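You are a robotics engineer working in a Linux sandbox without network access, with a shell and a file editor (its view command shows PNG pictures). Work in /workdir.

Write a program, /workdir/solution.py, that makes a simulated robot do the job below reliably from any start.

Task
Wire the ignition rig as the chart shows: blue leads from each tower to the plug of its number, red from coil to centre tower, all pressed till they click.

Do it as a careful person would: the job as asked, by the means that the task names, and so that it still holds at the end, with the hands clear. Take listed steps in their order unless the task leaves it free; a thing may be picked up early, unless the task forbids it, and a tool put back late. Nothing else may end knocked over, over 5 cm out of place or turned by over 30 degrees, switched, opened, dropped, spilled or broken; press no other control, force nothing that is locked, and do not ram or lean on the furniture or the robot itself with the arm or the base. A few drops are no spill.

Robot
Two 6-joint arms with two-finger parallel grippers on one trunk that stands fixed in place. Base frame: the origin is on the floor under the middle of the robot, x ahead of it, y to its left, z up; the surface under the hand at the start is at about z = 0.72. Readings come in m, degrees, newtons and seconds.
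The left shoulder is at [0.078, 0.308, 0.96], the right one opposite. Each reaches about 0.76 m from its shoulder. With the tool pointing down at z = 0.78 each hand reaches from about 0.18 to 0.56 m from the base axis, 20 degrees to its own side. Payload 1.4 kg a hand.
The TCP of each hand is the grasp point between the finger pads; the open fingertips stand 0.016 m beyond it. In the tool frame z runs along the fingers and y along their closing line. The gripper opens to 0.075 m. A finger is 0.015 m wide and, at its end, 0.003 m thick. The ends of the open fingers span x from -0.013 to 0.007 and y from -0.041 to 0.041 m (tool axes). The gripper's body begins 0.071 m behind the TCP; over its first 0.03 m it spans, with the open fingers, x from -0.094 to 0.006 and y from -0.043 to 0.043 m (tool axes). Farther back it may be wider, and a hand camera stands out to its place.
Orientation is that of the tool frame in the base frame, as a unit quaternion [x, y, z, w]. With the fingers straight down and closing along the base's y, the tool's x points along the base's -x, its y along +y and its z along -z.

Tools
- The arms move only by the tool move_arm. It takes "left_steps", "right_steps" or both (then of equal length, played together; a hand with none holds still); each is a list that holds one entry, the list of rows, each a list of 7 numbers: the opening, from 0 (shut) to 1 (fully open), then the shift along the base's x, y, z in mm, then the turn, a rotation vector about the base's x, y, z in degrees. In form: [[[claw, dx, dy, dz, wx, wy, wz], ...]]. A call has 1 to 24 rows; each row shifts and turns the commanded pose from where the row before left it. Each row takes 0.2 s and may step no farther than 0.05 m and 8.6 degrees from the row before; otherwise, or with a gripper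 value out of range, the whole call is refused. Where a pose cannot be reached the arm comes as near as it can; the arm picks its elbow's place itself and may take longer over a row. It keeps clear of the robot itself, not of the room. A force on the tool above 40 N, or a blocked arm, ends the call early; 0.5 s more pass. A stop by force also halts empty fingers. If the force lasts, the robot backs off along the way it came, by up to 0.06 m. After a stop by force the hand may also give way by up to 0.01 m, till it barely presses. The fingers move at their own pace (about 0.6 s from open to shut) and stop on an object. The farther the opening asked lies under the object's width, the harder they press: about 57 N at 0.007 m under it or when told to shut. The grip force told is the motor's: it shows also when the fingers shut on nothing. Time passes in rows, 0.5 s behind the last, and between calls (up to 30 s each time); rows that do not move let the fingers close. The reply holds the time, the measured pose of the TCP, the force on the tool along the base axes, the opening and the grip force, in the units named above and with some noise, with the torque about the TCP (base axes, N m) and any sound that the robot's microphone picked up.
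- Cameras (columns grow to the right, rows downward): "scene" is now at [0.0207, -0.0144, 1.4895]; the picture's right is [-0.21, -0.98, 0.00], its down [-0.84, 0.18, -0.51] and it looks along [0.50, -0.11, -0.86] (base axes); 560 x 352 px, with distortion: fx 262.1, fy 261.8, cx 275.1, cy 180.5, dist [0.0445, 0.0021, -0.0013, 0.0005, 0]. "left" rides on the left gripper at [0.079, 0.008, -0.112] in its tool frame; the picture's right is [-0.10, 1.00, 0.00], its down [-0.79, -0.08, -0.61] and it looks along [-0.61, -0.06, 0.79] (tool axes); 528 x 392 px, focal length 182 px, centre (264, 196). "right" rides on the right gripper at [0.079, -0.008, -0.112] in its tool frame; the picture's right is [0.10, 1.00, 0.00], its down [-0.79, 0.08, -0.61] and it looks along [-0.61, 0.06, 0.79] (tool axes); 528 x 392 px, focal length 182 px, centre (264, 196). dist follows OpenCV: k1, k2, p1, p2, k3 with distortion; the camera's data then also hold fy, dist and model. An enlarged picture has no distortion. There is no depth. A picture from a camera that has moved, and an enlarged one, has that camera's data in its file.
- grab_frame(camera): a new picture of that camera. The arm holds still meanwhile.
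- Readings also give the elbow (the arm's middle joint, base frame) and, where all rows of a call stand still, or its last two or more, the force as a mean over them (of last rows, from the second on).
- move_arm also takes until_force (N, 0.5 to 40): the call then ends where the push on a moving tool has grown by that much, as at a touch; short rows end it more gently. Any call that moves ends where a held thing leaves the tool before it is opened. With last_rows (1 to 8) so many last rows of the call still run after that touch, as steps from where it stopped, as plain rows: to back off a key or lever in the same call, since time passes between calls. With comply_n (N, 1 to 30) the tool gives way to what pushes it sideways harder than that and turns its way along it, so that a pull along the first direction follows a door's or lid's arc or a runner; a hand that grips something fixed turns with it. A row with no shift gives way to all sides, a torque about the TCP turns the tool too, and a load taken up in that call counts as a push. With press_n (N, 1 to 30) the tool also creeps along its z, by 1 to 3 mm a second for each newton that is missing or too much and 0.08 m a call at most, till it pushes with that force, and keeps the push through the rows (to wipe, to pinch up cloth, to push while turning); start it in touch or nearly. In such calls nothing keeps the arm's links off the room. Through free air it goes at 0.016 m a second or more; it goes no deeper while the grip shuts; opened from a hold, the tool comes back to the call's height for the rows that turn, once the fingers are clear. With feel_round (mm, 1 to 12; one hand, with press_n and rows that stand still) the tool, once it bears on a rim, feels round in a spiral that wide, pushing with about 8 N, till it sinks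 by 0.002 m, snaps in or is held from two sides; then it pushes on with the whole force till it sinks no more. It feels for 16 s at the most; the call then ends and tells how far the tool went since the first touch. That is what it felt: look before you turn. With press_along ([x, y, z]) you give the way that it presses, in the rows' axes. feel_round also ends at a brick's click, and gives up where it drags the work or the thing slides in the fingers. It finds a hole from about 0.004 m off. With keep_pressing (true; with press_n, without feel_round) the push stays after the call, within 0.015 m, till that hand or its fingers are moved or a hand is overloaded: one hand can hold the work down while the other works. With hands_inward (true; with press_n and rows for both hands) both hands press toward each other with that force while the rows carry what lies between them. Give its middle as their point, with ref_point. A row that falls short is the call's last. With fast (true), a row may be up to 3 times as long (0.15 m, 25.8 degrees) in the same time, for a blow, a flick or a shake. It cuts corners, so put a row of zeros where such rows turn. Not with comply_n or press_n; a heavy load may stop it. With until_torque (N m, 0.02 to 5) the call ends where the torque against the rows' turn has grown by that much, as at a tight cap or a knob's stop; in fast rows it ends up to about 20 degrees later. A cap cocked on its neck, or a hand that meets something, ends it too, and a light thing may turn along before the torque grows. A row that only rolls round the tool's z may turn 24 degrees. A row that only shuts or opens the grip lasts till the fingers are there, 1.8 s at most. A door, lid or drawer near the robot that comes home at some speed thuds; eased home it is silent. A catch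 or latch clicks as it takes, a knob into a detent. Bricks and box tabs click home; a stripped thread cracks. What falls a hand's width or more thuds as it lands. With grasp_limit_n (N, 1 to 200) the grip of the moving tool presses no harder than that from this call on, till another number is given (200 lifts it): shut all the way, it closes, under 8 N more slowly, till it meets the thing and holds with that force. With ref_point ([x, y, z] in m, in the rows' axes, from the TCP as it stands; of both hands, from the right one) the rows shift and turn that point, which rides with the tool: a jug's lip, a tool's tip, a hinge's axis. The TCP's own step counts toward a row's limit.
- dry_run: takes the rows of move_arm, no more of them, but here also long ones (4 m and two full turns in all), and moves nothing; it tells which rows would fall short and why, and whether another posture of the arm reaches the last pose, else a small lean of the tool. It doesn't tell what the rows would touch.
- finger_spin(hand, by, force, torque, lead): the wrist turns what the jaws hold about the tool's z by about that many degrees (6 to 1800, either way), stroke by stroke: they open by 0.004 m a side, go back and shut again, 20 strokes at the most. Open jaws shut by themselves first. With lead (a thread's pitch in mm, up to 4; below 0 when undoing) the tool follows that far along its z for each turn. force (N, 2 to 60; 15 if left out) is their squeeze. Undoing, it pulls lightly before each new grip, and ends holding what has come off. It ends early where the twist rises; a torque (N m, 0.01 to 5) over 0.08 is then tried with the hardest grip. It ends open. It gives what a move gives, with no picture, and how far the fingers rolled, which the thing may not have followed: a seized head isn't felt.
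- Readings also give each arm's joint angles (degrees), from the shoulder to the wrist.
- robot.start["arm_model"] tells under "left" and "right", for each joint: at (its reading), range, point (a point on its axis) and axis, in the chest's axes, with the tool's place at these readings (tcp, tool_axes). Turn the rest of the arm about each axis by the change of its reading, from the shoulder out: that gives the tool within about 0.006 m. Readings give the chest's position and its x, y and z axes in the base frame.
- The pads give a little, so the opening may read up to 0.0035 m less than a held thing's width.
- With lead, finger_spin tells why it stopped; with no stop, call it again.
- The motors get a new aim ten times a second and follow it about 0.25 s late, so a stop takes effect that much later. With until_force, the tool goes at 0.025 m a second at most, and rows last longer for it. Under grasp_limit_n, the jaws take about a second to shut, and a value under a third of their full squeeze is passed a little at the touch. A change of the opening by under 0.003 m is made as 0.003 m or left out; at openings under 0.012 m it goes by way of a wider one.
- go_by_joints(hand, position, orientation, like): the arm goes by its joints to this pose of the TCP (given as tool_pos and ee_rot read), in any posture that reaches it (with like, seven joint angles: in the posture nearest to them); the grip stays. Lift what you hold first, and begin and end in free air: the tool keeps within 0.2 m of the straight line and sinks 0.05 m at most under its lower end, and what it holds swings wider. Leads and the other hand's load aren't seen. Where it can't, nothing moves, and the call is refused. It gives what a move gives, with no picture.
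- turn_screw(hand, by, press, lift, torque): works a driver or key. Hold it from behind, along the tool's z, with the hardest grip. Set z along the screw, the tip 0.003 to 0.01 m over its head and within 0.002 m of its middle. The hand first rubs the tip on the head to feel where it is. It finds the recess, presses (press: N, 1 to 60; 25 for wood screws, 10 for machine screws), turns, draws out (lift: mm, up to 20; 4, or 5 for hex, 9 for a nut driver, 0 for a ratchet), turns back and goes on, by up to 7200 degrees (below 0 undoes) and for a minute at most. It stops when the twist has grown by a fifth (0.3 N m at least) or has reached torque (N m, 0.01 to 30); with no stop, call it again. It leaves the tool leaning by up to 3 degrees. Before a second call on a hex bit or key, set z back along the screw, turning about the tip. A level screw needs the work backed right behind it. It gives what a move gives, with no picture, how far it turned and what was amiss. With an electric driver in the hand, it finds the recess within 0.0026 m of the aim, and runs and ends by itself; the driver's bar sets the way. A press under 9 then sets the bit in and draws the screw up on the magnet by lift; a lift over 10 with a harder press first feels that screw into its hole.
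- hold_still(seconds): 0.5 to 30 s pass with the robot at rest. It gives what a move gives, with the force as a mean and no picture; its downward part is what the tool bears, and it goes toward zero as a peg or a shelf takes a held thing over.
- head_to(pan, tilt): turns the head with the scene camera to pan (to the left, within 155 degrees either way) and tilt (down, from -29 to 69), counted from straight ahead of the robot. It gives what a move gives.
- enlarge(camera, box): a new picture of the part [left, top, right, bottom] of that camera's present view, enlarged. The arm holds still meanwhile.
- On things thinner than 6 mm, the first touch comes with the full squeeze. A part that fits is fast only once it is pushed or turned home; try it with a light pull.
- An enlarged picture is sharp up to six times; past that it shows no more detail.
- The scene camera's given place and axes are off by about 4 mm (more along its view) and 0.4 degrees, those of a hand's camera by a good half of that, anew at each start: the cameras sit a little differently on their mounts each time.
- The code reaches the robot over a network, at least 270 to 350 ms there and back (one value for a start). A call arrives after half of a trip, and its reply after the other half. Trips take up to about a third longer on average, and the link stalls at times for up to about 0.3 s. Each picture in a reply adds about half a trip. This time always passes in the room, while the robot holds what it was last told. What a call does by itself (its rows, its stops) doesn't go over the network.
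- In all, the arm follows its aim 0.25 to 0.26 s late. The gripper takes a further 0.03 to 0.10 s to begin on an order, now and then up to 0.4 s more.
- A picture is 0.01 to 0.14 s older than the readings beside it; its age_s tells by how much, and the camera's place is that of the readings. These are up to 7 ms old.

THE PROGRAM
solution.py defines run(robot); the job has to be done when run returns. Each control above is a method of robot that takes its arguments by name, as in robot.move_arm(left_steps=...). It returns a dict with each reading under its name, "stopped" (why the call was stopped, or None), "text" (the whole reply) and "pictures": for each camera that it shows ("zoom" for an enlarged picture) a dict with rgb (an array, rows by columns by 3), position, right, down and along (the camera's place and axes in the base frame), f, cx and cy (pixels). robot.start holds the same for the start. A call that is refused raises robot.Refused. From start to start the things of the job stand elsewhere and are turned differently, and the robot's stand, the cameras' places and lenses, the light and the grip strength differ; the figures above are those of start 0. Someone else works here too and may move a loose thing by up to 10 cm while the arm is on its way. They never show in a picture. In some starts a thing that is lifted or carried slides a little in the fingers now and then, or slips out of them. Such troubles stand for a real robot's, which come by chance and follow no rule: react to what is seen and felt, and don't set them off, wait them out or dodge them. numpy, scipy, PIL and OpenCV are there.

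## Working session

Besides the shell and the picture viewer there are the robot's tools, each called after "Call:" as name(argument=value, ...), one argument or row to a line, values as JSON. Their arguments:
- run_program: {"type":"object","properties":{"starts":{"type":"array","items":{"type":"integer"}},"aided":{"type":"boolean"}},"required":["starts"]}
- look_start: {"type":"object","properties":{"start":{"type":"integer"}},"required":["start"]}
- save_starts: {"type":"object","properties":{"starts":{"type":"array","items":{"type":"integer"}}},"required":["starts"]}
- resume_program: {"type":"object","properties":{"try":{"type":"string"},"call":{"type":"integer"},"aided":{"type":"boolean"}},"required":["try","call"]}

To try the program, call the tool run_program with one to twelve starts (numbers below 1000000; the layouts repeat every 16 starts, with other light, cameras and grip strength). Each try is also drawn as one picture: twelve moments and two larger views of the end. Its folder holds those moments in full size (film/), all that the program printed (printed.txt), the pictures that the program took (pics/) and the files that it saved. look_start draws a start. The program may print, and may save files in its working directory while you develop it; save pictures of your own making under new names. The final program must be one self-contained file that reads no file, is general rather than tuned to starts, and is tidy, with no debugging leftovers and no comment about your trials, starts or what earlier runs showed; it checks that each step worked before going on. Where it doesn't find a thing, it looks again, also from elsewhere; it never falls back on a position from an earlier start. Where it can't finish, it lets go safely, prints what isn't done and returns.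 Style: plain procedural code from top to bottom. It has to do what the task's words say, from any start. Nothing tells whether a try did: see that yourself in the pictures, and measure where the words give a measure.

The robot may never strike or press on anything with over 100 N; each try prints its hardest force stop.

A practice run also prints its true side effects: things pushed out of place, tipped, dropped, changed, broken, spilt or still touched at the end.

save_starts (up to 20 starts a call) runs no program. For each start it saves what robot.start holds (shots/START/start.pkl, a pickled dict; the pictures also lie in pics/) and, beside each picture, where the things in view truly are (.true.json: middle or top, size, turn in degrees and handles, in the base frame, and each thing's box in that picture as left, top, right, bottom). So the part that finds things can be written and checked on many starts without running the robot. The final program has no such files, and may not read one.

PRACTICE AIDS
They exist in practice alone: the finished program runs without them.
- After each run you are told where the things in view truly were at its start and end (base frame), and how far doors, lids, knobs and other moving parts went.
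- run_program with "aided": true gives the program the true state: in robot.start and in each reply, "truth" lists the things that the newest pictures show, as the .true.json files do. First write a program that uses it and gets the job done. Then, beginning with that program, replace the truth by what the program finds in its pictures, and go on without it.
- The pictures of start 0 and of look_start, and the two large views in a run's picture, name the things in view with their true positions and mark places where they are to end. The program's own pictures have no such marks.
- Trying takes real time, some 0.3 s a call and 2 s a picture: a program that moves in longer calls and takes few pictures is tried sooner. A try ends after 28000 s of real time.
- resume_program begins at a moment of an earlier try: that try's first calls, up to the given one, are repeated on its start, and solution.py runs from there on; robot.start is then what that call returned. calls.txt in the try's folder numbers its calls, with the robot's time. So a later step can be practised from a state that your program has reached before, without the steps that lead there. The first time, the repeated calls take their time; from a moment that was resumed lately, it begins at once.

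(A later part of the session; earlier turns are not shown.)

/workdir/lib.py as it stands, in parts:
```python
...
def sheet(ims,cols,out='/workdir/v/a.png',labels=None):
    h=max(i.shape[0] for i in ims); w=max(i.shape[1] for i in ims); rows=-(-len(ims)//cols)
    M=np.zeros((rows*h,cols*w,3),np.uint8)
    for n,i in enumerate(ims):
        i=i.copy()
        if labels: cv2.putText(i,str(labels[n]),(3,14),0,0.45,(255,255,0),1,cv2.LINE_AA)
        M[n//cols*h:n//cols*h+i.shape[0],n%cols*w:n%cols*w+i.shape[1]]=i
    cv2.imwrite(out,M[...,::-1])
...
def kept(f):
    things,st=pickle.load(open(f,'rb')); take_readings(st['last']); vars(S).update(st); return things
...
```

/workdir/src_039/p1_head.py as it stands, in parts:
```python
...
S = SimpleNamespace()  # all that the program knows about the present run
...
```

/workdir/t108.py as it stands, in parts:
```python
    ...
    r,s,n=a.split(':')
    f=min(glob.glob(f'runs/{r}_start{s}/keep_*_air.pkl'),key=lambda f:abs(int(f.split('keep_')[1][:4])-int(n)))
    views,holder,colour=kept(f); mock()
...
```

Call:
run_program(
  starts=[72,73,74,75,76,77,78,79,80,81,82,83],
)

```text
start 72: the program ran to its end; ended at 3781 s after 1996 calls; force stops 2, the hardest at 41 N; side effects: none; picture: runs/039_start72/film.png
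truly, at the start (base frame, m): blue ignition lead middle [0.477, 0.15, 0.736]; black boot middle [0.399, 0.115, 0.728], turned 168.0 degrees; black boot middle [0.557, 0.152, 0.728], turned 57.0 degrees; blue ignition lead middle [0.573, 0.189, 0.736]; black boot middle [0.413, 0.162, 0.728], turned 11.0 degrees; black boot middle [0.686, 0.164, 0.728], turned -145.0 degrees; blue ignition lead middle [0.535, 0.196, 0.738]; black boot middle [0.396, 0.157, 0.736], turned 4.0 degrees; blue ignition lead middle [0.541, -0.295, 0.75]; black boot middle [0.454, -0.351, 0.728], turned -16.0 degrees; black boot middle [0.556, -0.273, 0.727], turned 12.0 degrees; blue ignition lead middle [0.554, -0.308, 0.736]; black boot middle [0.439, -0.302, 0.731], turned 114.0 degrees; black boot middle [0.695, -0.321, 0.735], turned 38.0 degrees; blue ignition lead middle [0.495, -0.38, 0.723]; black boot middle [0.395, -0.392, 0.728], turned 133.0 degrees
truly, at the end (base frame, m): blue ignition lead middle [0.394, -0.17, 0.795]; black boot middle [0.432, -0.2, 0.792], turned -76.0 degrees; black boot middle [0.391, -0.11, 0.828], turned -161.0 degrees; blue ignition lead middle [0.349, 0.019, 0.852]; black boot middle [0.419, 0.042, 0.792], turned 55.0 degrees; black boot middle [0.382, -0.062, 0.828], turned 95.0 degrees; blue ignition lead middle [0.47, -0.014, 0.8]; black boot middle [0.356, 0.042, 0.792], turned -60.0 degrees; black boot middle [0.468, -0.063, 0.828], turned -107.0 degrees; blue ignition lead middle [0.56, -0.134, 0.81]; black boot middle [0.505, -0.197, 0.793], turned -49.0 degrees; black boot middle [0.467, -0.106, 0.829], turned -120.0 degrees; blue ignition lead middle [0.357, -0.121, 0.835]; black boot middle [0.421, -0.034, 0.828], turned 39.0 degrees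; black boot middle [0.344, -0.199, 0.792], turned 66.0 degrees; blue ignition lead middle [0.466, -0.078, 0.832]
plugged 14 time 3780 calls 1996

start 73: the program ran to its end; ended at 4088 s after 2049 calls; force stops 0; side effects: none; picture: runs/039_start73/film.png
truly, at the start (base frame, m): blue ignition lead middle [0.554, 0.066, 0.746]; black boot middle [0.548, 0.212, 0.736], turned -166.0 degrees; black boot middle [0.587, 0.04, 0.733], turned -79.0 degrees; blue ignition lead middle [0.574, 0.177, 0.733]; black boot middle [0.414, 0.201, 0.727], turned -69.0 degrees; black boot middle [0.689, 0.203, 0.728], turned 109.0 degrees; blue ignition lead middle [0.488, 0.25, 0.727]; black boot middle [0.383, 0.286, 0.728], turned 121.0 degrees; black boot middle [0.561, 0.276, 0.728], turned 44.0 degrees; blue ignition lead middle [0.509, -0.249, 0.754]; black boot middle [0.398, -0.249, 0.728], turned 51.0 degrees; black boot middle [0.553, -0.234, 0.728], turned -123.0 degrees; blue ignition lead middle [0.469, -0.254, 0.735]; black boot middle [0.388, -0.293, 0.728], turned 133.0 degrees; black boot middle [0.595, -0.194, 0.728], turned 153.0 degrees; blue ignition lead middle [0.591, -0.265, 0.736]
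truly, at the end (base frame, m): blue ignition lead middle [0.446, -0.135, 0.808]; black boot middle [0.387, -0.06, 0.828], turned 168.0 degrees; black boot middle [0.431, -0.155, 0.792], turned -117.0 degrees; blue ignition lead middle [0.5, -0.129, 0.799]; black boot middle [0.469, -0.054, 0.828], turned -94.0 degrees; black boot middle [0.506, -0.154, 0.792], turned -110.0 degrees; blue ignition lead middle [0.404, 0.104, 0.802]; black boot middle [0.427, 0.095, 0.792], turned -19.0 degrees; black boot middle [0.386, -0.005, 0.828], turned 18.0 degrees; blue ignition lead middle [0.516, -0.048, 0.819]; black boot middle [0.429, -0.079, 0.828], turned -144.0 degrees; black boot middle [0.502, 0.082, 0.793], turned -159.0 degrees; blue ignition lead middle [0.465, 0.044, 0.822]; black boot middle [0.357, 0.09, 0.792], turned -75.0 degrees; black boot middle [0.468, -0.014, 0.829], turned -116.0 degrees; blue ignition lead middle [0.41, -0.059, 0.845]
solution.py:925: RuntimeWarning: invalid value encountered in cast
  cv2.fillConvexPoly(canvas, (hull * 16).astype(np.int32), BOOT_PARTS[k][0], shift=4)
solution.py:934: RuntimeWarning: invalid value encountered in cast
  within, beyond = (canvas[tuple(np.rint((points + d * normals) @ across * 2000 + 80).astype(int).T[::-1])]
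plugged 14 time 4087 calls 2049

start 74: the program ran to its end; ended at 4800 s after 2226 calls; force stops 3, the hardest at 41 N; side effects: blue lead is still touched; picture: runs/039_start74/film.png
truly, at the start (base frame, m): blue ignition lead middle [0.32, -0.003, 0.752]; black boot middle [0.249, -0.127, 0.735], turned -156.0 degrees; black boot middle [0.381, 0.104, 0.728], turned -37.0 degrees; blue ignition lead middle [0.505, 0.118, 0.738]; black boot middle [0.358, 0.11, 0.728], turned -155.0 degrees; black boot middle [0.629, 0.096, 0.728], turned -149.0 degrees; blue ignition lead middle [0.457, -0.029, 0.754]; black boot middle [0.37, 0.051, 0.735], turned -142.0 degrees; black boot middle [0.566, -0.105, 0.728], turned -133.0 degrees; blue ignition lead middle [0.535, -0.311, 0.741]; black boot middle [0.493, -0.417, 0.728], turned 149.0 degrees; black boot middle [0.586, -0.18, 0.729], turned 103.0 degrees; blue ignition lead middle [0.492, -0.342, 0.743]; black boot middle [0.373, -0.406, 0.736], turned -104.0 degrees; black boot middle [0.606, -0.252, 0.728], turned -106.0 degrees; blue ignition lead middle [0.499, -0.355, 0.743]
truly, at the end (base frame, m): blue ignition lead middle [0.44, -0.319, 0.756]; black boot middle [0.374, -0.346, 0.73], turned -42.0 degrees; black boot middle [0.386, -0.276, 0.788], turned 53.0 degrees; blue ignition lead middle [0.418, -0.067, 0.807]; black boot middle [0.344, -0.107, 0.828], turned -48.0 degrees; black boot middle [0.382, -0.013, 0.792], turned -104.0 degrees; blue ignition lead middle [0.335, -0.211, 0.802]; black boot middle [0.374, -0.258, 0.792], turned 171.0 degrees; black boot middle [0.333, -0.157, 0.828], turned 127.0 degrees; blue ignition lead middle [0.412, -0.069,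 0.831]; black boot middle [0.307, -0.013, 0.792], turned -99.0 degrees; black boot middle [0.388, -0.104, 0.834], turned -59.0 degrees; blue ignition lead middle [0.446, -0.24, 0.806]; black boot middle [0.45, -0.259, 0.792], turned -176.0 degrees; black boot middle [0.41, -0.16, 0.828], turned 164.0 degrees; blue ignition lead middle [0.347, 0.068, 0.739]
plugged 9 time 4800 calls 2226

start 75: the program ran to its end; ended at 3067 s after 1699 calls; force stops 1, the hardest at 40 N; side effects: none; picture: runs/039_start75/film.png
truly, at the start (base frame, m): blue ignition lead middle [0.692, -0.141, 0.726]; black boot middle [0.672, -0.261, 0.733], turned 16.0 degrees; black boot middle [0.615, -0.067, 0.729], turned -163.0 degrees; blue ignition lead middle [0.467, 0.172, 0.733]; black boot middle [0.375, 0.209, 0.729], turned -105.0 degrees; black boot middle [0.559, 0.173, 0.728], turned -99.0 degrees; blue ignition lead middle [0.589, 0.181, 0.743]; black boot middle [0.427, 0.164, 0.74], turned -75.0 degrees; black boot middle [0.711, 0.223, 0.729], turned 86.0 degrees; blue ignition lead middle [0.439, -0.334, 0.747]; black boot middle [0.43, -0.34, 0.727], turned -177.0 degrees; black boot middle [0.546, -0.292, 0.728], turned -117.0 degrees; blue ignition lead middle [0.305, -0.222, 0.755]; black boot middle [0.287, -0.236, 0.728], turned 67.0 degrees; black boot middle [0.393, -0.249, 0.738], turned 126.0 degrees; blue ignition lead middle [0.55, -0.382, 0.725]
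truly, at the end (base frame, m): blue ignition lead middle [0.525, -0.059, 0.841]; black boot middle [0.432, -0.123, 0.828], turned -81.0 degrees; black boot middle [0.506, 0.035, 0.792], turned -116.0 degrees; blue ignition lead middle [0.454, 0.028, 0.796]; black boot middle [0.357, 0.038, 0.792], turned -94.0 degrees; black boot middle [0.467, -0.057, 0.828], turned -55.0 degrees; blue ignition lead middle [0.366, -0.033, 0.78]; black boot middle [0.42, 0.033, 0.792], turned 132.0 degrees; black boot middle [0.383, -0.057, 0.828], turned 52.0 degrees; blue ignition lead middle [0.459, -0.119, 0.829]; black boot middle [0.432, -0.038, 0.828], turned -77.0 degrees; black boot middle [0.356, -0.202, 0.793], turned -93.0 degrees; blue ignition lead middle [0.523, -0.167, 0.837]; black boot middle [0.468, -0.104, 0.828], turned -103.0 degrees; black boot middle [0.506, -0.205, 0.793], turned -117.0 degrees; blue ignition lead middle [0.443, -0.164, 0.792]
plugged 14 time 3066 calls 1699

start 76: the program ran to its end; ended at 4807 s after 2493 calls; force stops 3, the hardest at 52 N; side effects: cam saddle tipped; cam saddle was pushed out of place; picture: runs/039_start76/film.png
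truly, at the start (base frame, m): blue ignition lead middle [0.437, -0.049, 0.736]; black boot middle [0.279, -0.036, 0.731], turned 101.0 degrees; black boot middle [0.6, -0.038, 0.73], turned 83.0 degrees; blue ignition lead middle [0.569, -0.081, 0.765]; black boot middle [0.579, 0.042, 0.736], turned -14.0 degrees; black boot middle [0.634, -0.125, 0.728], turned -9.0 degrees; blue ignition lead middle [0.571, 0.231, 0.728]; black boot middle [0.413, 0.2, 0.728], turned 12.0 degrees; black boot middle [0.686, 0.204, 0.728], turned 66.0 degrees; blue ignition lead middle [0.499, -0.3, 0.749]; black boot middle [0.451, -0.252, 0.73], turned -89.0 degrees; black boot middle [0.49, -0.395, 0.729], turned -91.0 degrees; blue ignition lead middle [0.554, -0.342, 0.734]; black boot middle [0.438, -0.404, 0.729], turned -124.0 degrees; black boot middle [0.688, -0.376, 0.729], turned -14.0 degrees; blue ignition lead middle [0.555, -0.379, 0.73]
truly, at the end (base frame, m): blue ignition lead middle [0.361, 0.012, 0.806]; black boot middle [0.383, -0.056, 0.828], turned 49.0 degrees; black boot middle [0.421, 0.032, 0.792], turned 146.0 degrees; blue ignition lead middle [0.535, -0.18, 0.836]; black boot middle [0.465, -0.109, 0.828], turned -152.0 degrees; black boot middle [0.507, -0.203, 0.792], turned -101.0 degrees; blue ignition lead middle [0.45, -0.15, 0.831]; black boot middle [0.356, -0.204, 0.793], turned -104.0 degrees; black boot middle [0.432, -0.04, 0.829], turned -85.0 degrees; blue ignition lead middle [0.454, -0.207, 0.805]; black boot middle [0.393, -0.109, 0.828], turned -145.0 degrees; black boot middle [0.426, -0.209, 0.792], turned -171.0 degrees; blue ignition lead middle [0.519, -0.061, 0.824]; black boot middle [0.429, -0.129, 0.829], turned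 -137.0 degrees; black boot middle [0.507, 0.04, 0.792], turned -73.0 degrees; blue ignition lead middle [0.449, 0.007, 0.843]
plugged 12 time 4807 calls 2493

start 77: the program ran to its end; ended at 4801 s after 2714 calls; force stops 8, the hardest at 54 N; side effects: blue lead a is still touched; blue lead b is still touched; blue lead is still touched; picture: runs/039_start77/film.png
truly, at the start (base frame, m): blue ignition lead middle [0.27, 0.013, 0.739]; black boot middle [0.284, -0.043, 0.727], turned 162.0 degrees; black boot middle [0.377, 0.111, 0.738], turned 150.0 degrees; blue ignition lead middle [0.507, 0.117, 0.731]; black boot middle [0.403, 0.059, 0.728], turned -175.0 degrees; black boot middle [0.562, 0.138, 0.729], turned 51.0 degrees; blue ignition lead middle [0.578, 0.131, 0.737]; black boot middle [0.413, 0.141, 0.728], turned 125.0 degrees; black boot middle [0.69, 0.146, 0.728], turned -44.0 degrees; blue ignition lead middle [0.493, -0.317, 0.726]; black boot middle [0.433, -0.385, 0.728], turned 97.0 degrees; black boot middle [0.578, -0.37, 0.728], turned -128.0 degrees; blue ignition lead middle [0.355, -0.248, 0.763]; black boot middle [0.279, -0.129, 0.74], turned 29.0 degrees; black boot middle [0.348, -0.366, 0.736], turned -29.0 degrees; blue ignition lead middle [0.419, -0.407, 0.725]
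truly, at the end (base frame, m): blue ignition lead middle [0.333, -0.059, 0.808]; black boot middle [0.382, -0.11, 0.828], turned 78.0 degrees; black boot middle [0.42, -0.017, 0.793], turned 136.0 degrees; blue ignition lead middle [0.508, 0.116, 0.731]; black boot middle [0.403, 0.058, 0.729], turned -175.0 degrees; blue ignition lead middle [0.475, -0.167, 0.893]; black boot middle [0.432, -0.088, 0.829], turned -82.0 degrees; black boot middle [0.407, -0.221, 0.936], turned -92.0 degrees; blue ignition lead middle [0.544, -0.189, 0.823]; black boot middle [0.467, -0.149, 0.829], turned -52.0 degrees; black boot middle [0.506, -0.256, 0.792], turned -126.0 degrees; blue ignition lead middle [0.439, -0.217, 0.86]; black boot middle [0.383, -0.156, 0.829], turned 122.0 degrees; black boot middle [0.431, -0.25, 0.792], turned -74.0 degrees; blue ignition lead middle [0.449, -0.072, 0.819]; black boot middle [0.467, -0.107, 0.828], turned -54.0 degrees
plugged 10 time 4800 calls 2714

start 78: the program ran to its end; ended at 3952 s after 2105 calls; force stops 1, the hardest at 43 N; side effects: none; picture: runs/039_start78/film.png
truly, at the start (base frame, m): blue ignition lead middle [0.46, 0.132, 0.726]; black boot middle [0.364, 0.116, 0.728], turned 126.0 degrees; black boot middle [0.514, 0.146, 0.728], turned -14.0 degrees; blue ignition lead middle [0.505, 0.169, 0.74]; black boot middle [0.459, 0.083, 0.734], turned 168.0 degrees; black boot middle [0.562, 0.099, 0.745], turned 41.0 degrees; blue ignition lead middle [0.593, 0.04, 0.731]; black boot middle [0.548, 0.044, 0.729], turned -109.0 degrees; black boot middle [0.578, -0.05, 0.728], turned 131.0 degrees; blue ignition lead middle [0.386, -0.396, 0.724]; black boot middle [0.52, -0.406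, 0.728], turned -131.0 degrees; black boot middle [0.297, -0.342, 0.741], turned 34.0 degrees; blue ignition lead middle [0.567, -0.273, 0.749]; black boot middle [0.495, -0.25, 0.73], turned -91.0 degrees; black boot middle [0.657, -0.393, 0.729], turned -53.0 degrees; blue ignition lead middle [0.506, -0.285, 0.737]
truly, at the end (base frame, m): blue ignition lead middle [0.348, -0.018, 0.826]; black boot middle [0.297, 0.031, 0.792], turned 156.0 degrees; black boot middle [0.415, -0.055, 0.828], turned -34.0 degrees; blue ignition lead middle [0.345, -0.007, 0.842]; black boot middle [0.37, 0.033, 0.792], turned 135.0 degrees; black boot middle [0.333, -0.056, 0.828], turned 46.0 degrees; blue ignition lead middle [0.311, -0.169, 0.793]; black boot middle [0.373, -0.208, 0.792], turned 159.0 degrees; black boot middle [0.332, -0.105, 0.828], turned 109.0 degrees; blue ignition lead middle [0.444, -0.076, 0.84]; black boot middle [0.455, 0.033, 0.792], turned -136.0 degrees; black boot middle [0.381, -0.127, 0.829], turned -114.0 degrees; blue ignition lead middle [0.482, -0.19, 0.815]; black boot middle [0.456, -0.205, 0.792], turned -116.0 degrees; black boot middle [0.418, -0.104, 0.828], turned -100.0 degrees; blue ignition lead middle [0.4, -0.119, 0.828]
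plugged 14 time 3951 calls 2105

start 79: the program ran to its end; ended at 3518 s after 1830 calls; force stops 1, the hardest at 45 N; side effects: none; picture: runs/039_start79/film.png
truly, at the start (base frame, m): blue ignition lead middle [0.517, 0.076, 0.746]; black boot middle [0.405, 0.088, 0.729], turned 171.0 degrees; black boot middle [0.583, 0.037, 0.73], turned 34.0 degrees; blue ignition lead middle [0.663, 0.126, 0.742]; black boot middle [0.513, 0.085, 0.732], turned 105.0 degrees; black boot middle [0.719, 0.183, 0.727], turned -43.0 degrees; blue ignition lead middle [0.535, 0.234, 0.724]; black boot middle [0.404, 0.203, 0.728], turned 90.0 degrees; black boot middle [0.682, 0.204, 0.727], turned 79.0 degrees; blue ignition lead middle [0.299, -0.248, 0.742]; black boot middle [0.294, -0.126, 0.732], turned -157.0 degrees; black boot middle [0.356, -0.353, 0.738], turned -160.0 degrees; blue ignition lead middle [0.543, -0.286, 0.735]; black boot middle [0.419, -0.314, 0.728], turned 93.0 degrees; black boot middle [0.665, -0.251, 0.73], turned 74.0 degrees; blue ignition lead middle [0.498, -0.38, 0.73]
truly, at the end (base frame, m): blue ignition lead middle [0.353, -0.161, 0.793]; black boot middle [0.383, -0.108, 0.828], turned 132.0 degrees; black boot middle [0.422, -0.196, 0.793], turned 30.0 degrees; blue ignition lead middle [0.409, -0.046, 0.819]; black boot middle [0.419, 0.04, 0.792], turned 72.0 degrees; black boot middle [0.385, -0.067, 0.828], turned 152.0 degrees; blue ignition lead middle [0.398, -0.132, 0.817]; black boot middle [0.357, -0.203, 0.792], turned -99.0 degrees; black boot middle [0.429, -0.046, 0.828], turned -141.0 degrees; blue ignition lead middle [0.503, -0.184, 0.832]; black boot middle [0.465, -0.109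, 0.828], turned -148.0 degrees; black boot middle [0.507, -0.203, 0.792], turned -99.0 degrees; blue ignition lead middle [0.464, -0.078, 0.833]; black boot middle [0.429, -0.129, 0.828], turned -139.0 degrees; black boot middle [0.497, 0.033, 0.793], turned 148.0 degrees; blue ignition lead middle [0.433, -0.021, 0.812]
plugged 14 time 3518 calls 1830

start 80: the program ran to its end; ended at 3244 s after 1690 calls; force stops 2, the hardest at 44 N; side effects: none; picture: runs/039_start80/film.png
truly, at the start (base frame, m): blue ignition lead middle [0.459, 0.083, 0.751]; black boot middle [0.393, 0.079, 0.731], turned -73.0 degrees; black boot middle [0.549, 0.088, 0.727], turned -96.0 degrees; blue ignition lead middle [0.484, 0.154, 0.73]; black boot middle [0.384, 0.166, 0.728], turned 104.0 degrees; black boot middle [0.573, 0.143, 0.728], turned 17.0 degrees; blue ignition lead middle [0.533, 0.12, 0.747]; black boot middle [0.404, 0.13, 0.738], turned -51.0 degrees; black boot middle [0.674, 0.146, 0.73], turned 87.0 degrees; blue ignition lead middle [0.564, -0.359, 0.736]; black boot middle [0.403, -0.362, 0.728], turned -56.0 degrees; black boot middle [0.687, -0.31, 0.728], turned 87.0 degrees; blue ignition lead middle [0.527, -0.369, 0.736]; black boot middle [0.468, -0.448, 0.729], turned -61.0 degrees; black boot middle [0.587, -0.297, 0.729], turned 138.0 degrees; blue ignition lead middle [0.534, -0.38, 0.732]
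truly, at the end (base frame, m): blue ignition lead middle [0.359, -0.193, 0.786]; black boot middle [0.382, -0.156, 0.828], turned 113.0 degrees; black boot middle [0.42, -0.248, 0.792], turned 52.0 degrees; blue ignition lead middle [0.469, -0.214, 0.807]; black boot middle [0.507, -0.252, 0.792], turned -91.0 degrees; black boot middle [0.468, -0.155, 0.828], turned -109.0 degrees; blue ignition lead middle [0.342, -0.028, 0.801]; black boot middle [0.382, -0.113, 0.828], turned 106.0 degrees; black boot middle [0.42, -0.008, 0.792], turned 52.0 degrees; blue ignition lead middle [0.455, -0.113, 0.855]; black boot middle [0.43, -0.178, 0.828], turned -127.0 degrees; black boot middle [0.497, -0.018, 0.792], turned 148.0 degrees; blue ignition lead middle [0.467, -0.041, 0.801]; black boot middle [0.356, -0.014, 0.794], turned -104.0 degrees; black boot middle [0.468, -0.11, 0.828], turned -79.0 degrees; blue ignition lead middle [0.442, -0.177, 0.837]
plugged 14 time 3244 calls 1690

start 81: the program ran to its end; ended at 4080 s after 2080 calls; force stops 1, the hardest at 45 N; side effects: none; picture: runs/039_start81/film.png
truly, at the start (base frame, m): blue ignition lead middle [0.426, 0.066, 0.738]; black boot middle [0.273, 0.055, 0.746], turned -90.0 degrees; black boot middle [0.579, 0.055, 0.746], turned 90.0 degrees; blue ignition lead middle [0.515, 0.145, 0.74]; black boot middle [0.364, 0.112, 0.728], turned -160.0 degrees; black boot middle [0.633, 0.112, 0.728], turned 65.0 degrees; blue ignition lead middle [0.483, 0.061, 0.731]; black boot middle [0.387, 0.044, 0.729], turned -121.0 degrees; black boot middle [0.53, 0.014, 0.73], turned 45.0 degrees; blue ignition lead middle [0.496, -0.284, 0.725]; black boot middle [0.353,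 -0.352, 0.728], turned 9.0 degrees; black boot middle [0.601, -0.253, 0.728], turned -84.0 degrees; blue ignition lead middle [0.427, -0.456, 0.734]; black boot middle [0.309, -0.43, 0.728], turned -61.0 degrees; black boot middle [0.503, -0.376, 0.727], turned -62.0 degrees; blue ignition lead middle [0.395, -0.35, 0.729]
truly, at the end (base frame, m): blue ignition lead middle [0.437, -0.103, 0.842]; black boot middle [0.379, -0.18, 0.828], turned -148.0 degrees; black boot middle [0.456, -0.013, 0.793], turned -97.0 degrees; blue ignition lead middle [0.424, -0.239, 0.817]; black boot middle [0.382, -0.255, 0.792], turned -113.0 degrees; black boot middle [0.343, -0.158, 0.828], turned -139.0 degrees; blue ignition lead middle [0.294, -0.053, 0.811]; black boot middle [0.369, -0.016, 0.792], turned 125.0 degrees; black boot middle [0.335, -0.105, 0.828], turned 36.0 degrees; blue ignition lead middle [0.386, -0.079, 0.825]; black boot middle [0.306, -0.013, 0.793], turned -101.0 degrees; black boot middle [0.418, -0.109, 0.828], turned -71.0 degrees; blue ignition lead middle [0.402, -0.185, 0.838]; black boot middle [0.307, -0.251, 0.792], turned -84.0 degrees; black boot middle [0.381, -0.089, 0.829], turned -78.0 degrees; blue ignition lead middle [0.429, -0.198, 0.807]
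plugged 14 time 4079 calls 2080

start 82: the program ran to its end; ended at 4163 s after 2050 calls; force stops 1, the hardest at 40 N; side effects: half moon tipped; picture: runs/039_start82/film.png
truly, at the start (base frame, m): blue ignition lead middle [0.44, 0.124, 0.744]; black boot middle [0.4, 0.114, 0.728], turned -177.0 degrees; black boot middle [0.554, 0.135, 0.728], turned -127.0 degrees; blue ignition lead middle [0.586, 0.158, 0.744]; black boot middle [0.423, 0.156, 0.74], turned -79.0 degrees; black boot middle [0.714, 0.188, 0.729], turned 78.0 degrees; blue ignition lead middle [0.505, 0.244, 0.726]; black boot middle [0.399, 0.197, 0.728], turned 132.0 degrees; black boot middle [0.65, 0.249, 0.728], turned -87.0 degrees; blue ignition lead middle [0.497, -0.323, 0.74]; black boot middle [0.402, -0.3, 0.728], turned 23.0 degrees; blue ignition lead middle [0.399, -0.328, 0.74]; black boot middle [0.342, -0.38, 0.728], turned 135.0 degrees; black boot middle [0.536, -0.32, 0.728], turned 149.0 degrees; blue ignition lead middle [0.391, -0.339, 0.727]; black boot middle [0.273, -0.384, 0.738], turned 112.0 degrees
truly, at the end (base frame, m): blue ignition lead middle [0.519, -0.131, 0.781]; black boot middle [0.468, -0.104, 0.828], turned -98.0 degrees; black boot middle [0.506, -0.198, 0.792], turned -54.0 degrees; blue ignition lead middle [0.34, -0.187, 0.811]; black boot middle [0.384, -0.108, 0.828], turned 136.0 degrees; black boot middle [0.422, -0.208, 0.792], turned 149.0 degrees; blue ignition lead middle [0.363, 0.008, 0.8]; black boot middle [0.383, -0.057, 0.829], turned 58.0 degrees; black boot middle [0.422, 0.032, 0.792], turned 154.0 degrees; blue ignition lead middle [0.443, 0.024, 0.808]; black boot middle [0.467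, -0.057, 0.828], turned -58.0 degrees; black boot middle [0.354, 0.043, 0.792], turned -36.0 degrees; blue ignition lead middle [0.437, -0.099, 0.83]; black boot middle [0.431, -0.039, 0.828], turned -76.0 degrees; black boot middle [0.356, -0.199, 0.793], turned -68.0 degrees; blue ignition lead middle [0.433, -0.058, 0.826]
plugged 14 time 4162 calls 2050

start 83: the program ran to its end; ended at 4042 s after 2276 calls; force stops 1, the hardest at 40 N; side effects: none; picture: runs/039_start83/film.png
truly, at the start (base frame, m): blue ignition lead middle [0.494, 0.113, 0.735]; black boot middle [0.358, 0.077, 0.728], turned -146.0 degrees; black boot middle [0.63, 0.076, 0.74], turned 24.0 degrees; blue ignition lead middle [0.407, 0.159, 0.735]; black boot middle [0.32, 0.146, 0.728], turned 58.0 degrees; black boot middle [0.507, 0.142, 0.728], turned 76.0 degrees; blue ignition lead middle [0.624, 0.065, 0.733]; black boot middle [0.586, -0.01, 0.727], turned 163.0 degrees; black boot middle [0.687, 0.193, 0.728], turned -89.0 degrees; blue ignition lead middle [0.452, -0.287, 0.727]; black boot middle [0.374, -0.286, 0.74], turned 90.0 degrees; black boot middle [0.546, -0.244, 0.729], turned -26.0 degrees; blue ignition lead middle [0.375, -0.345, 0.742]; black boot middle [0.312, -0.446, 0.729], turned 169.0 degrees; black boot middle [0.5, -0.321, 0.728], turned 164.0 degrees; blue ignition lead middle [0.302, -0.437, 0.733]
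truly, at the end (base frame, m): blue ignition lead middle [0.323, -0.04, 0.814]; black boot middle [0.298, -0.018, 0.793], turned 159.0 degrees; black boot middle [0.412, -0.104, 0.828], turned -5.0 degrees; blue ignition lead middle [0.371, -0.174, 0.835]; black boot middle [0.307, -0.253, 0.792], turned -100.0 degrees; black boot middle [0.381, -0.087, 0.829], turned -65.0 degrees; blue ignition lead middle [0.288, -0.037, 0.8]; black boot middle [0.37, -0.016, 0.792], turned 126.0 degrees; black boot middle [0.335, -0.105, 0.828], turned 30.0 degrees; blue ignition lead middle [0.479, -0.206, 0.805]; black boot middle [0.417, -0.149, 0.829], turned -52.0 degrees; black boot middle [0.457, -0.254, 0.792], turned -106.0 degrees; blue ignition lead middle [0.45, -0.134, 0.839]; black boot middle [0.454, -0.017, 0.792], turned -143.0 degrees; black boot middle [0.381, -0.178, 0.828], turned -122.0 degrees; blue ignition lead middle [0.292, -0.188, 0.832]
plugged 14 time 4042 calls 2276
```

```bash
cd /workdir; df -h . | tail -1; cat lg.sh lg3.sh; grep -l CRASH runs/039_*/log.txt; for s in 72 73 74 75 76 77 78 79 80 81 82 83; do echo "== $s $(grep -c 'JOB' runs/039_start$s/log.txt) jobs; drag $(grep -c dragged runs/039_start$s/log.txt); swivel $(grep -c SWIVEL runs/039_start$s/log.txt); tangled $(grep -c 'take tangled' runs/039_start$s/log.txt); way $(grep -c 'take in the way' runs/039_start$s/log.txt); lost $(grep -c 'take lost' runs/039_start$s/log.txt); nogrip $(grep -c 'take no grip' runs/039_start$s/log.txt) regrip $(grep -c '] regrip ' runs/039_start$s/log.txt) seatfail $(grep -c 'seat failed' runs/039_start$s/log.txt) EMPTY $(grep -c EMPTY runs/039_start$s/log.txt) pop $(grep -c pop runs/039_start$s/log.txt) thud $(grep -c thud runs/039_start$s/log.txt) cpu $(tail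 -1 runs/039_start$s/log.txt | cut -d' ' -f3)"; done
```

```text
/dev/vda        252G   35G   47G  43% /
#!/bin/bash
D='   boot |checkpoint|   follow|   grip|heard|first touch'
grep -v -E "${3:-$D}" /workdir/runs/$1_start$2/log.txt | sed -E 's/ cpu[0-9]*\]/]/; s/ +/ /g; s/np.float64\(([^)]*)\)/\1/g; s/stopped in row [0-9]+ \([a-z]+ hand\)//; s/; the commanded pose.*//' | tr -d "'" | cut -c1-130
#!/bin/bash
r=$1; shift
for s in "$@"; do echo -n "== $s:"; ./lg.sh $r $s | grep -E 'take cost|\] seat|ENTER|eased|regrip|take (None|tang|lost|no)|closed|JOB|\] pick|lay down|STOP|retrace|EMPTY|pop|lost|CRASH|leant|thud|caught|gone|\] press|TIME' | sed -E 's/^\[([0-9]+) ([0-9]+)s\] (JOB|pick|seat [lr]|STOP|take tang|take no|regrip|CRASH|lost)/ @\1 \3/; s/^\[([0-9]+) ([0-9]+)s\]//; s/left/L/g; s/right/R/g; s/take cost /t/; s/ *eased (.).*/e\1/; s/seat failed (.)[a-z]* (.).*/FAIL\1\2/; s/\{the (.)[a-z]* ([a-z ]*) leant on something, up to ([0-9]+).*/lean\1\3/; s/: the force on the tool changed.*/ touch/; s/ False \[[^]]*\]//; s/ True \[[^]]*\]/g/; s/False/F/g; s/True/T/g; s/ *eased (.).*/e\1/; s/\.0([,}])/\1/g; s/\. / /g; s/take None/OK/; s/closed 0.0(09|10|11).*//; s/ENTER /E/; s/JOB \(\(?(tower|coil) ?(.).*/JOB\2/; s/pick \[[^]]*\]/pick/; s/: the force on the tool passed its limit at//; s/ \(the read.*//; s/, blue//; s/lay down.*/lay/; s/press [a-z]+ [0-9a-z]* ?([0-9.]+)$/p\1/; s/ cost / /; s/\{L: ([-0-9]+), R: ([-0-9]+)\}/\1,\2/; s/\[ ?([-0-9]+) [^]]*\.\]$/l\1/; s/seated \[.*/u/; s/tower /T/; s/plug /P/; s/seat ([LR]) /\1/' | tr -d '\n'; echo; done
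runs/039_start73/log.txt
== 72 7 jobs; drag 0; swivel 0; tangled 0; way 0; lost 0; nogrip 0 regrip 6 seatfail 12 EMPTY 0 pop 1 thud 1 cpu cpu434]
== 73 10 jobs; drag 0; swivel 0; tangled 2; way 0; lost 0; nogrip 0 regrip 6 seatfail 6 EMPTY 0 pop 1 thud 2 cpu cpu516]
== 74 15 jobs; drag 0; swivel 0; tangled 8; way 0; lost 1; nogrip 1 regrip 4 seatfail 6 EMPTY 0 pop 0 thud 1 cpu cpu663]
== 75 8 jobs; drag 0; swivel 0; tangled 0; way 0; lost 0; nogrip 0 regrip 3 seatfail 4 EMPTY 0 pop 1 thud 0 cpu cpu307]
== 76 12 jobs; drag 0; swivel 0; tangled 3; way 0; lost 1; nogrip 0 regrip 4 seatfail 5 EMPTY 1 pop 3 thud 1 cpu cpu625]
== 77 7 jobs; drag 0; swivel 0; tangled 0; way 0; lost 1; nogrip 0 regrip 9 seatfail 16 EMPTY 0 pop 2 thud 2 cpu cpu645]
== 78 8 jobs; drag 0; swivel 0; tangled 0; way 0; lost 0; nogrip 0 regrip 6 seatfail 10 EMPTY 0 pop 0 thud 1 cpu cpu414]
== 79 7 jobs; drag 0; swivel 0; tangled 0; way 0; lost 0; nogrip 0 regrip 4 seatfail 9 EMPTY 0 pop 0 thud 0 cpu cpu388]
== 80 7 jobs; drag 1; swivel 1; tangled 0; way 0; lost 0; nogrip 0 regrip 1 seatfail 2 EMPTY 0 pop 0 thud 0 cpu cpu358]
== 81 9 jobs; drag 0; swivel 0; tangled 0; way 1; lost 0; nogrip 1 regrip 8 seatfail 6 EMPTY 0 pop 0 thud 1 cpu cpu607]
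== 82 10 jobs; drag 1; swivel 0; tangled 1; way 1; lost 0; nogrip 0 regrip 2 seatfail 6 EMPTY 0 pop 0 thud 6 cpu cpu556]
== 83 9 jobs; drag 0; swivel 0; tangled 0; way 1; lost 0; nogrip 0 regrip 6 seatfail 12 EMPTY 0 pop 2 thud 2 cpu cpu380]
```

View /workdir/runs/039_start82/film.png

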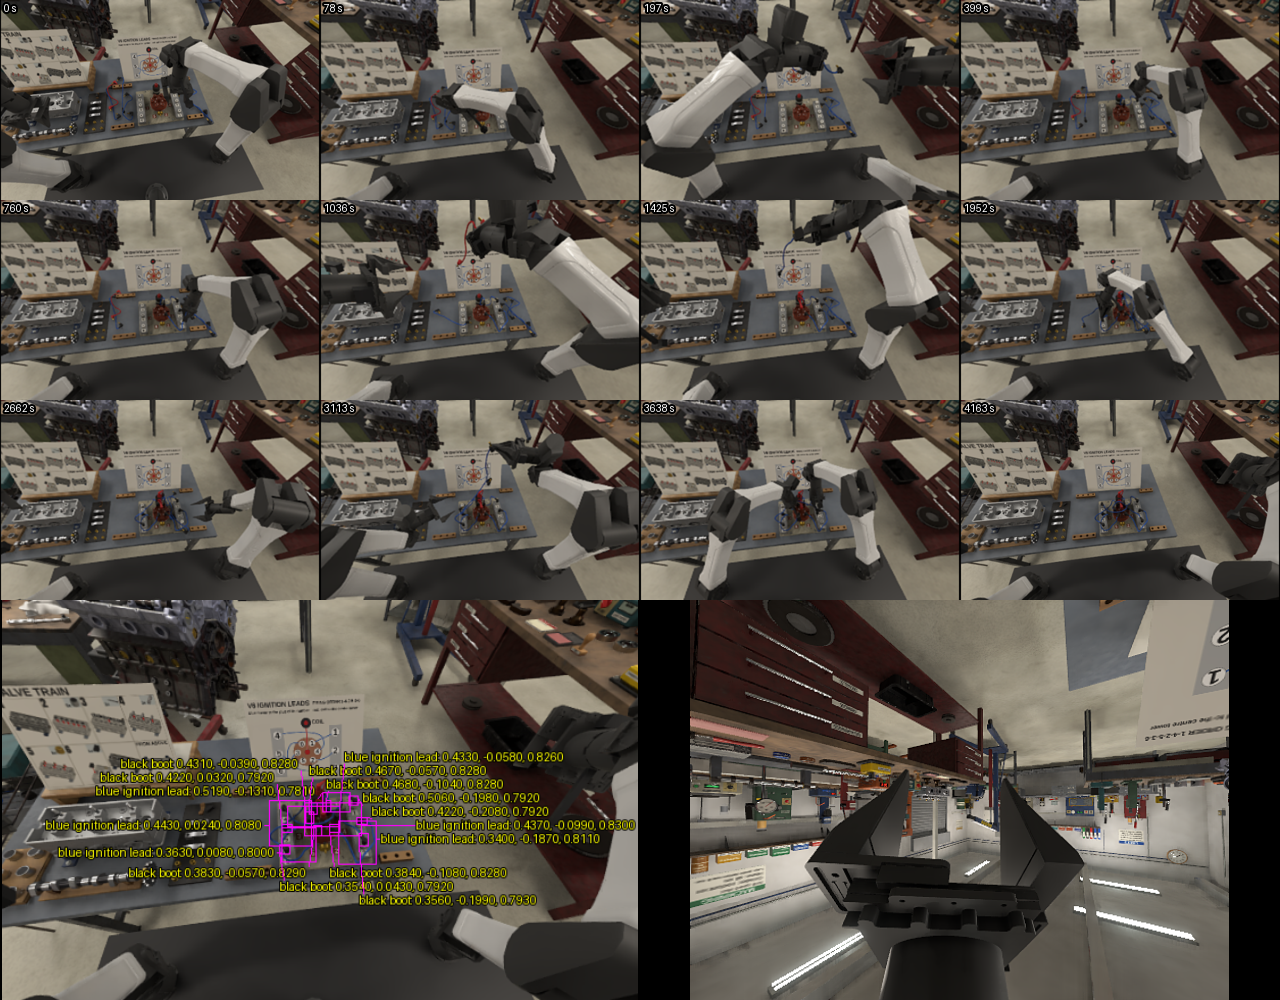

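```bash
cd /workdir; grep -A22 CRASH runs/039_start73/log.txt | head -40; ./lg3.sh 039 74
```

```text
[1247 2548s cpu300] CRASH e "solution.py", line 1982, in measure_grip
    found, shares, _ = fit_boot(views, colour, tool(hand) @ S.held[hand], spread, spread, GRIP_POINT)
                       ~~~~~~~~^^^^^^^^^^^^^^^^^^^^^^^^^^^^^^^^^^^^^^^^^^^^^^^^^^^^^^^^^^^^^^^^^^^^^^
  File "solution.py", line 986, in fit_boot
    outline = boot_outline(unit(poses[0, :3, 3] - view.T[:3, 3]) @ poses[0, :3, :3])
  File "solution.py", line 934, in boot_outline
    within, beyond = (canvas[tuple((points + d * normals @ across * 2000 + 80).astype(int).T[::-1])]
    ^^^^^^^^^^^^^^
  File "solution.py", line 934, in <genexpr>
    within, beyond = (canvas[tuple((points + d * normals @ across * 2000 + 80).astype(int).T[::-1])]
                      ~~~~~~^^^^^^^^^^^^^^^^^^^^^^^^^^^^^^^^^^^^^^^^^^^^^^^^^^^^^^^^^^^^^^^^^^^^^^^^^^^^^^^^^
IndexError: index -9223372036854775808 is out of bounds for axis 0 with size 160

[1248 2552s cpu300] STOP : the held thing left the tool; the commanded pose is now the measured
[1248 2552s cpu300] {heard: thud}
[1248 2552s cpu300] retrace 143 307
[1249 2557s cpu300] no rest right 0.012
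[1261 2583s cpu305] inspect [258, 6, 276, 30, 294, 78, 294, 294, 306] [] {t1: -5, p1: -14, p2: -20, t2: -105, cl: -115, cr: -20, p5: 70, t5: 115, p6: -55}
[1261 2583s cpu305] JOB ((tower 6, plug 6), blue)
[1261 2583s cpu306] lost right 0.075
[1263 2592s cpu306] checkpoint 
[1267 2602s cpu306]    swung 0
[1269 2602s cpu306]    seated [0.35 0.58]
== 74: @66 pick L blue -3.1 [-0.05 0.13 0.77] @77 JOB1 t5.2g @111 take tangled lay @129 pick L blue -0.4 [-0.06 0.18 0.8 ] @140 JOB1 t0.1  OK @192 take tangled lay @223 pick L blue 0.5 [-0.05 0.28 0.76] @232 JOB1 t0.0  OK @281 take tangled lay @312 pick L blue 7.9 [0.19 0.2 0.77] @324 JOB1 @325 STOP : the held thing L the tool retrace 111 150 retrace 3 150 take lost @361 pick L blue 6.6 [0.11 0.21 0.77] @369 JOB1 t0.4  OK @421 take tangled lay @441 pick R blue 3.1 [ 0.15 -0.25 0.78] @452 JOB1 t1.2  OK @506 take tangled lay @537 pick R blue 3.9 [ 0.02 -0.26 0.76] @547 JOB1 t2.5  OK t2.5 retrace 635 636 t4.0  OK @638 LT1 -100,-10 4.7 l-51 ETeF p1.0 @676 RP1 -100,-10 3.6 l42 EF FAILTF @693 regrip R T 0.8 [43 -9 -7.] [ 0 20.] [-0.5 -0.6 -0.6] closed 0.0061  @729 regripped [ 1 -22 1.] 0.0099 @730 RP1 -100,-90 2.4 l1 ETeF p0.3 @786 pick L blue 1.8 [0.27 0.25 0.74] @797 JOB2 t10.6 t1.7  leanR12 leanL13 OK @868 take tangled lay @899 pick R blue 3.7 [ 0.15 -0.26 0.78] @910 JOB2 t3.3g t1.8  OK t6.1 t8.3 t9.0g t5.6  OK @1026 LT2 -150,-110 6.7 l-59 ETeT @1045 regrip R T 0.7 [81 2 -2.] [20 10.] [-0.6 0.8 -0.2] closed 0.0061  @1077 regripped [-8 -8 4.] 0.011 @1079 RP2 -150,120 1.6 l-8 ETeF p0.4 @1111 STOP  41 N p0.1 @1132 STOP  41 N p0.2 @1153 STOP  41 N u u u  FAILTF @1185 RP2 -150,-100 4.9 l-8 ETeF p0.3 @1249 pick L red 4.9 [0.16 0.29 0.73] @1259 JOB, t11.9g t11.0 t3.2 closed 0.0 retrace 572 576 t9.4 t10.5 t12.8 t10.8 t11.3 @1365 take no grip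 lay @1386 pick L blue 0.1 [0.07 0.21 0.75] @1395 JOB5 t0.0  OK @1448 take tangled lay @1479 pick L red 5.8 [0.1 0.23 0.74] @1492 JOB, t4.3g t0.2  OK t5.6  OK @1574 Rcoil -50,-20 5.5 l10 ETeT @1592 regrip L T 2.0 [-180 -2 1.] [-40 30.] [-0.9 -0.4 0.3] closed 0.0061 closed 0.0088   @1645 regripped [-48 -32 13.] 0.0093 @1647 Lcentre T-50,-20 2.3 l-48 ETeF p0.7 @1730 pick L blue 0.0 [0.09 0.26 0.73] @1738 JOB5 t3.5g t1.7  OK t3.2g t0.9  OK @1827 RT5 60,100 2.4 l-22 EF FAILTF @1848 LT5 40,-30 5.8 l32 ETeF p1.0 @1883 RP5 40,-30 4.5 l-21 ETeF p0.3 @1943 pick R blue -0.5 [ 0.17 -0.2 0.75] @1952 JOB6 @1970 take tangled lay @1990 pick L blue 1.1 [-0.04 0.25 0.76] @2000 JOB6 t0.4  OK t4.7 t1.7  OK @2082 LP6 -10,0 1.6 l37 ETeF p0.7 @2118 RT6 -10,0 0.9 l-29 EF FAILTF @2136 RT6 -10,0 6.3 l-43 EF FAILTF @2149 regrip R T 0.7 [-46 -6 -0.] [ 0 20.] [-0.7 -0.3 -0.6] closed 0.0061  @2180 regripped [ -2 -20 -3.] 0.0098 @2182 RT6 -10,110 4.6 l-2 EF FAILTF TIME
```

```bash
cd /workdir && ./lg.sh 039 73 'xxxx' | awk -F'[][ ]' '$2>=1225 && $2<=1247' | tail -22; ./lg.sh 039 74 | grep -E 'scan|pick|options|tangled|lay down' | head -70
```

```text
[1225 2511s] closed 0.0061
[1227 2518s] turned None 0.006 [ 2. 3. -4.]
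[1231 2519s] follow [0.45 0.4 0.44] [-5.2 1.4 -1.5] [ 1. 15. 19.]
[1233 2519s] follow [0.63 0.5 ] [ 6.1 -1.4 -2.3] [-2. -8. 0.]
[1235 2519s] follow [0.66 0.56] [ 2.5 0.4 -1.4] [ 1. -4. 4.]
[1235 2519s] tail True [ -1.3 -13.4 14.2]
[1239 2531s] closed 0.0105
[1244 2538s] grip right [0.81 0.42] [-2.2 0.7 0.7] [ 0. 3. -3.]
[1244 2538s] regripped [ -0. -13. 3.] 0.0103
[1244 2538s] checkpoint 
[1244 2538s] way 160 0.002
[1246 2548s] seat right tower 6 {left: -10.0, right: -10.0} cost 1.5 [ -0. -13. 3.]
[1247 2548s] CRASH e "solution.py", line 1982, in measure_grip
[66 159s] options [-0.01 0.1 ] [(b, -3.1), (b, 6.1), (b, 0.3), (r, 5.9)]
[66 159s] pick left blue -3.1 [-0.05 0.13 0.77]
[87 220s] scan [(0.58, 306)] [312, 228] tangled
[94 237s] scan [(0.69, 246)] [240, 72, 6] 
[104 266s] scan [(0.54, 66), (0.7, 282), (0.79, 78)] [72, 228, 72, 42] tangled
[111 284s] scan [(0.74, 306), (0.63, 288), (0.53, 114)] [282, 216] tangled
[111 284s] take tangled
[112 296s] lay down left [0.05 0.22 0.78] 56.0 97.0 0.03
[129 336s] options [0.02 0.13] [(b, -0.4), (b, 6.6), (b, 0.3), (r, 10.5)]
[129 336s] pick left blue -0.4 [-0.06 0.18 0.8 ]
[149 392s] scan [(0.73, 144), (0.59, 108)] [132, 114, 204, 54] 
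[185 458s] scan [(0.67, 294), (0.73, 258)] [258, 138] tangled
[192 474s] scan [(0.68, 282), (0.7, 192)] [288, 138] tangled
[192 474s] take tangled
[193 486s] lay down right [0.06 0.23 0.78] 67.0 95.0 0.036
[212 530s] options [ 0.14 -0.2 ] [(b, 16.6), (b, 12.9), (b, 11.5), (b, 5.1)]
[223 555s] options [0.08 0.28] [(b, 4.5), (b, 11.3), (b, 0.5)]
[223 555s] pick left blue 0.5 [-0.05 0.28 0.76]
[241 591s] scan [(0.55, 108), (0.8, 66)] [96, 72, 36] 
[274 660s] scan [(0.73, 228), (0.67, 210)] [228, 162, 6] tangled
[281 680s] scan [(0.77, 240), (0.7, 258)] [174, 258] tangled
[281 680s] take tangled
[282 690s] lay down right [0.06 0.22 0.79] 60.0 96.0 0.035
[301 734s] options [ 0.14 -0.2 ] [(b, 11.7), (b, 14.1), (b, 13.7)]
[312 759s] options [0.08 0.28] [(b, 8.4), (b, 9.0), (b, 7.9), (b, 13.7), (r, 14.7)]
[312 759s] pick left blue 7.9 [0.19 0.2 0.77]
[350 842s] options [ 0.14 -0.2 ] [(b, 11.3), (b, 9.2), (b, 6.6)]
[361 866s] options [0.08 0.28] [(b, 13.7), (b, 12.5), (b, 6.6)]
[361 866s] pick left blue 6.6 [0.11 0.21 0.77]
[378 900s] scan [(0.81, 270)] [234] 
[414 978s] scan [(0.65, 282)] [282, 174] tangled
[421 994s] scan [(0.6, 246), (0.61, 114)] [246, 114, 84] tangled
[421 994s] take tangled
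[422 1007s] lay down right [0.08 0.22 0.79] 72.0 124.0 0.031
[441 1054s] options [ 0.14 -0.2 ] [(b, 5.1), (b, 17.3), (b, 3.1), (b, 16.9)]
[441 1054s] pick right blue 3.1 [ 0.15 -0.25 0.78]
[461 1096s] scan [(0.77, 180), (0.58, 306)] [186, 108, 210] 
[499 1174s] scan [(0.8, 294), (0.67, 288)] [204, 276, 66] tangled
[506 1193s] scan [(0.72, 222), (0.77, 294)] [228, 180, 78, 36] tangled
[506 1193s] take tangled
[507 1204s] lay down left [0.06 0.22 0.78] 56.0 123.0 0.035
[525 1244s] options [0.08 0.28] [(b, 6.4), (b, 15.5), (b, 11.7), (b, 23.4), (b, 10.9), (b, 9.2), (r, 23.3)]
[537 1271s] options [ 0.11 -0.23] [(b, 3.9)]
[537 1271s] pick right blue 3.9 [ 0.02 -0.26 0.76]
[557 1311s] scan [(0.55, 240)] [246] 
[596 1389s] scan [(0.78, 240)] [222] 
[616 1428s] scan [(0.57, 252)] [240] 
[786 1712s] options [0.08 0.28] [(b, 3.9), (b, 11.1), (b, 8.8), (b, 14.9), (b, 1.8), (b, 9.0), (r, 14.7)]
[786 1712s] pick left blue 1.8 [0.27 0.25 0.74]
[808 1774s] scan [(0.7, 150), (0.69, 60), (0.61, 162)] [138, 60, 168] tangled
[815 1793s] scan [(0.63, 186)] [174, 168] 
[825 1836s] scan [(0.77, 66), (0.55, 306)] [72, 192] 
[861 1910s] scan [(0.56, 240), (0.7, 282)] [246, 138] tangled
[868 1930s] scan [(0.7, 198), (0.74, 162)] [198, 138] tangled
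[868 1930s] take tangled
[869 1942s] lay down right [ 0.05 -0.21 0.77] 3.0 184.0 0.031
[888 1987s] options [0.05 0.25] [(b, 13.4), (b, 7.5), (b, 4.8), (r, 5.2)]
[899 2010s] options [ 0.08 -0.26] [(b, 3.7), (b, 8.7)]
[899 2010s] pick right blue 3.7 [ 0.15 -0.26 0.78]
[920 2067s] scan [(0.75, 114)] [114] 
[931 2108s] scan [(0.85, 288), (0.81, 108)] [276] 
[971 2188s] scan [(0.84, 198)] [204] 
[982 2228s] scan [(0.89, 288)] [276] 
[991 2252s] scan [(0.87, 282)] [282] 
[1001 2281s] scan [(0.75, 186)] [192] 
[1238 2720s] options [0.05 0.25] [(b, 9.1), (b, 6.1), (b, 10.2), (b, 13.6), (r, 8.0)]
[1249 2741s] options [-0.04 0.16] [(b, 9.0), (b, 8.8), (b, 23.4), (b, 16.4), (b, 6.7), (r, 4.9)]
[1249 2741s] pick left red 4.9 [0.16 0.29 0.73]
[1269 2792s] scan [(0.49, 72), (0.54, 282)] [78, 210] 
[1279 2825s] scan [(0.52, 126)] [132, 234] 
```

```bash
cd /workdir && ls runs/039_start74/ | grep air | tr '\n' ' ' | sed 's/keep_//g; s/_air.pkl//g'
```

```text
0087 0094 0104 0111 0149 0185 0192 0241 0274 0281 0378 0414 0421 0461 0499 0506 0557 0596 0616 0808 0815 0825 0861 0868 0920 0931 0971 0982 0991 1001 1269 1279 1289 1319 1329 1341 1351 1362 1406 1441 1448 1503 1513 1551 1749 1758 1793 1803 1963 1970 2009 2046 2057 
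```

```bash
cd /workdir && cat > t124.py <<'E'
# kept air views, raw: run:start:call (first 3 views)
from lib import *
ims=[];lab=[]
for a in sys.argv[1:]:
    r,s,n=a.split(':')
    f=min(glob.glob(f'runs/{r}_start{s}/keep_*_air.pkl'),key=lambda f:abs(int(f.split('keep_')[1][:4])-int(n)))
    views,holder,colour=kept(f)
    for v in views:
        ims.append((255*(cv2.resize(v.rgb,(400,297),interpolation=cv2.INTER_AREA)/255.)**0.7).astype(np.uint8)); lab.append(a+v.camera[0]+(' held' if holder in S.held else ''))
    ims+=[0*ims[-1]]*(-len(ims)%4); lab+=['']*(-len(lab)%4)
sheet(ims,4,labels=lab)
E
python3 t124.py 039:74:111 039:74:149 039:74:192 039:74:241 039:74:281
```

```text
(no output)
```

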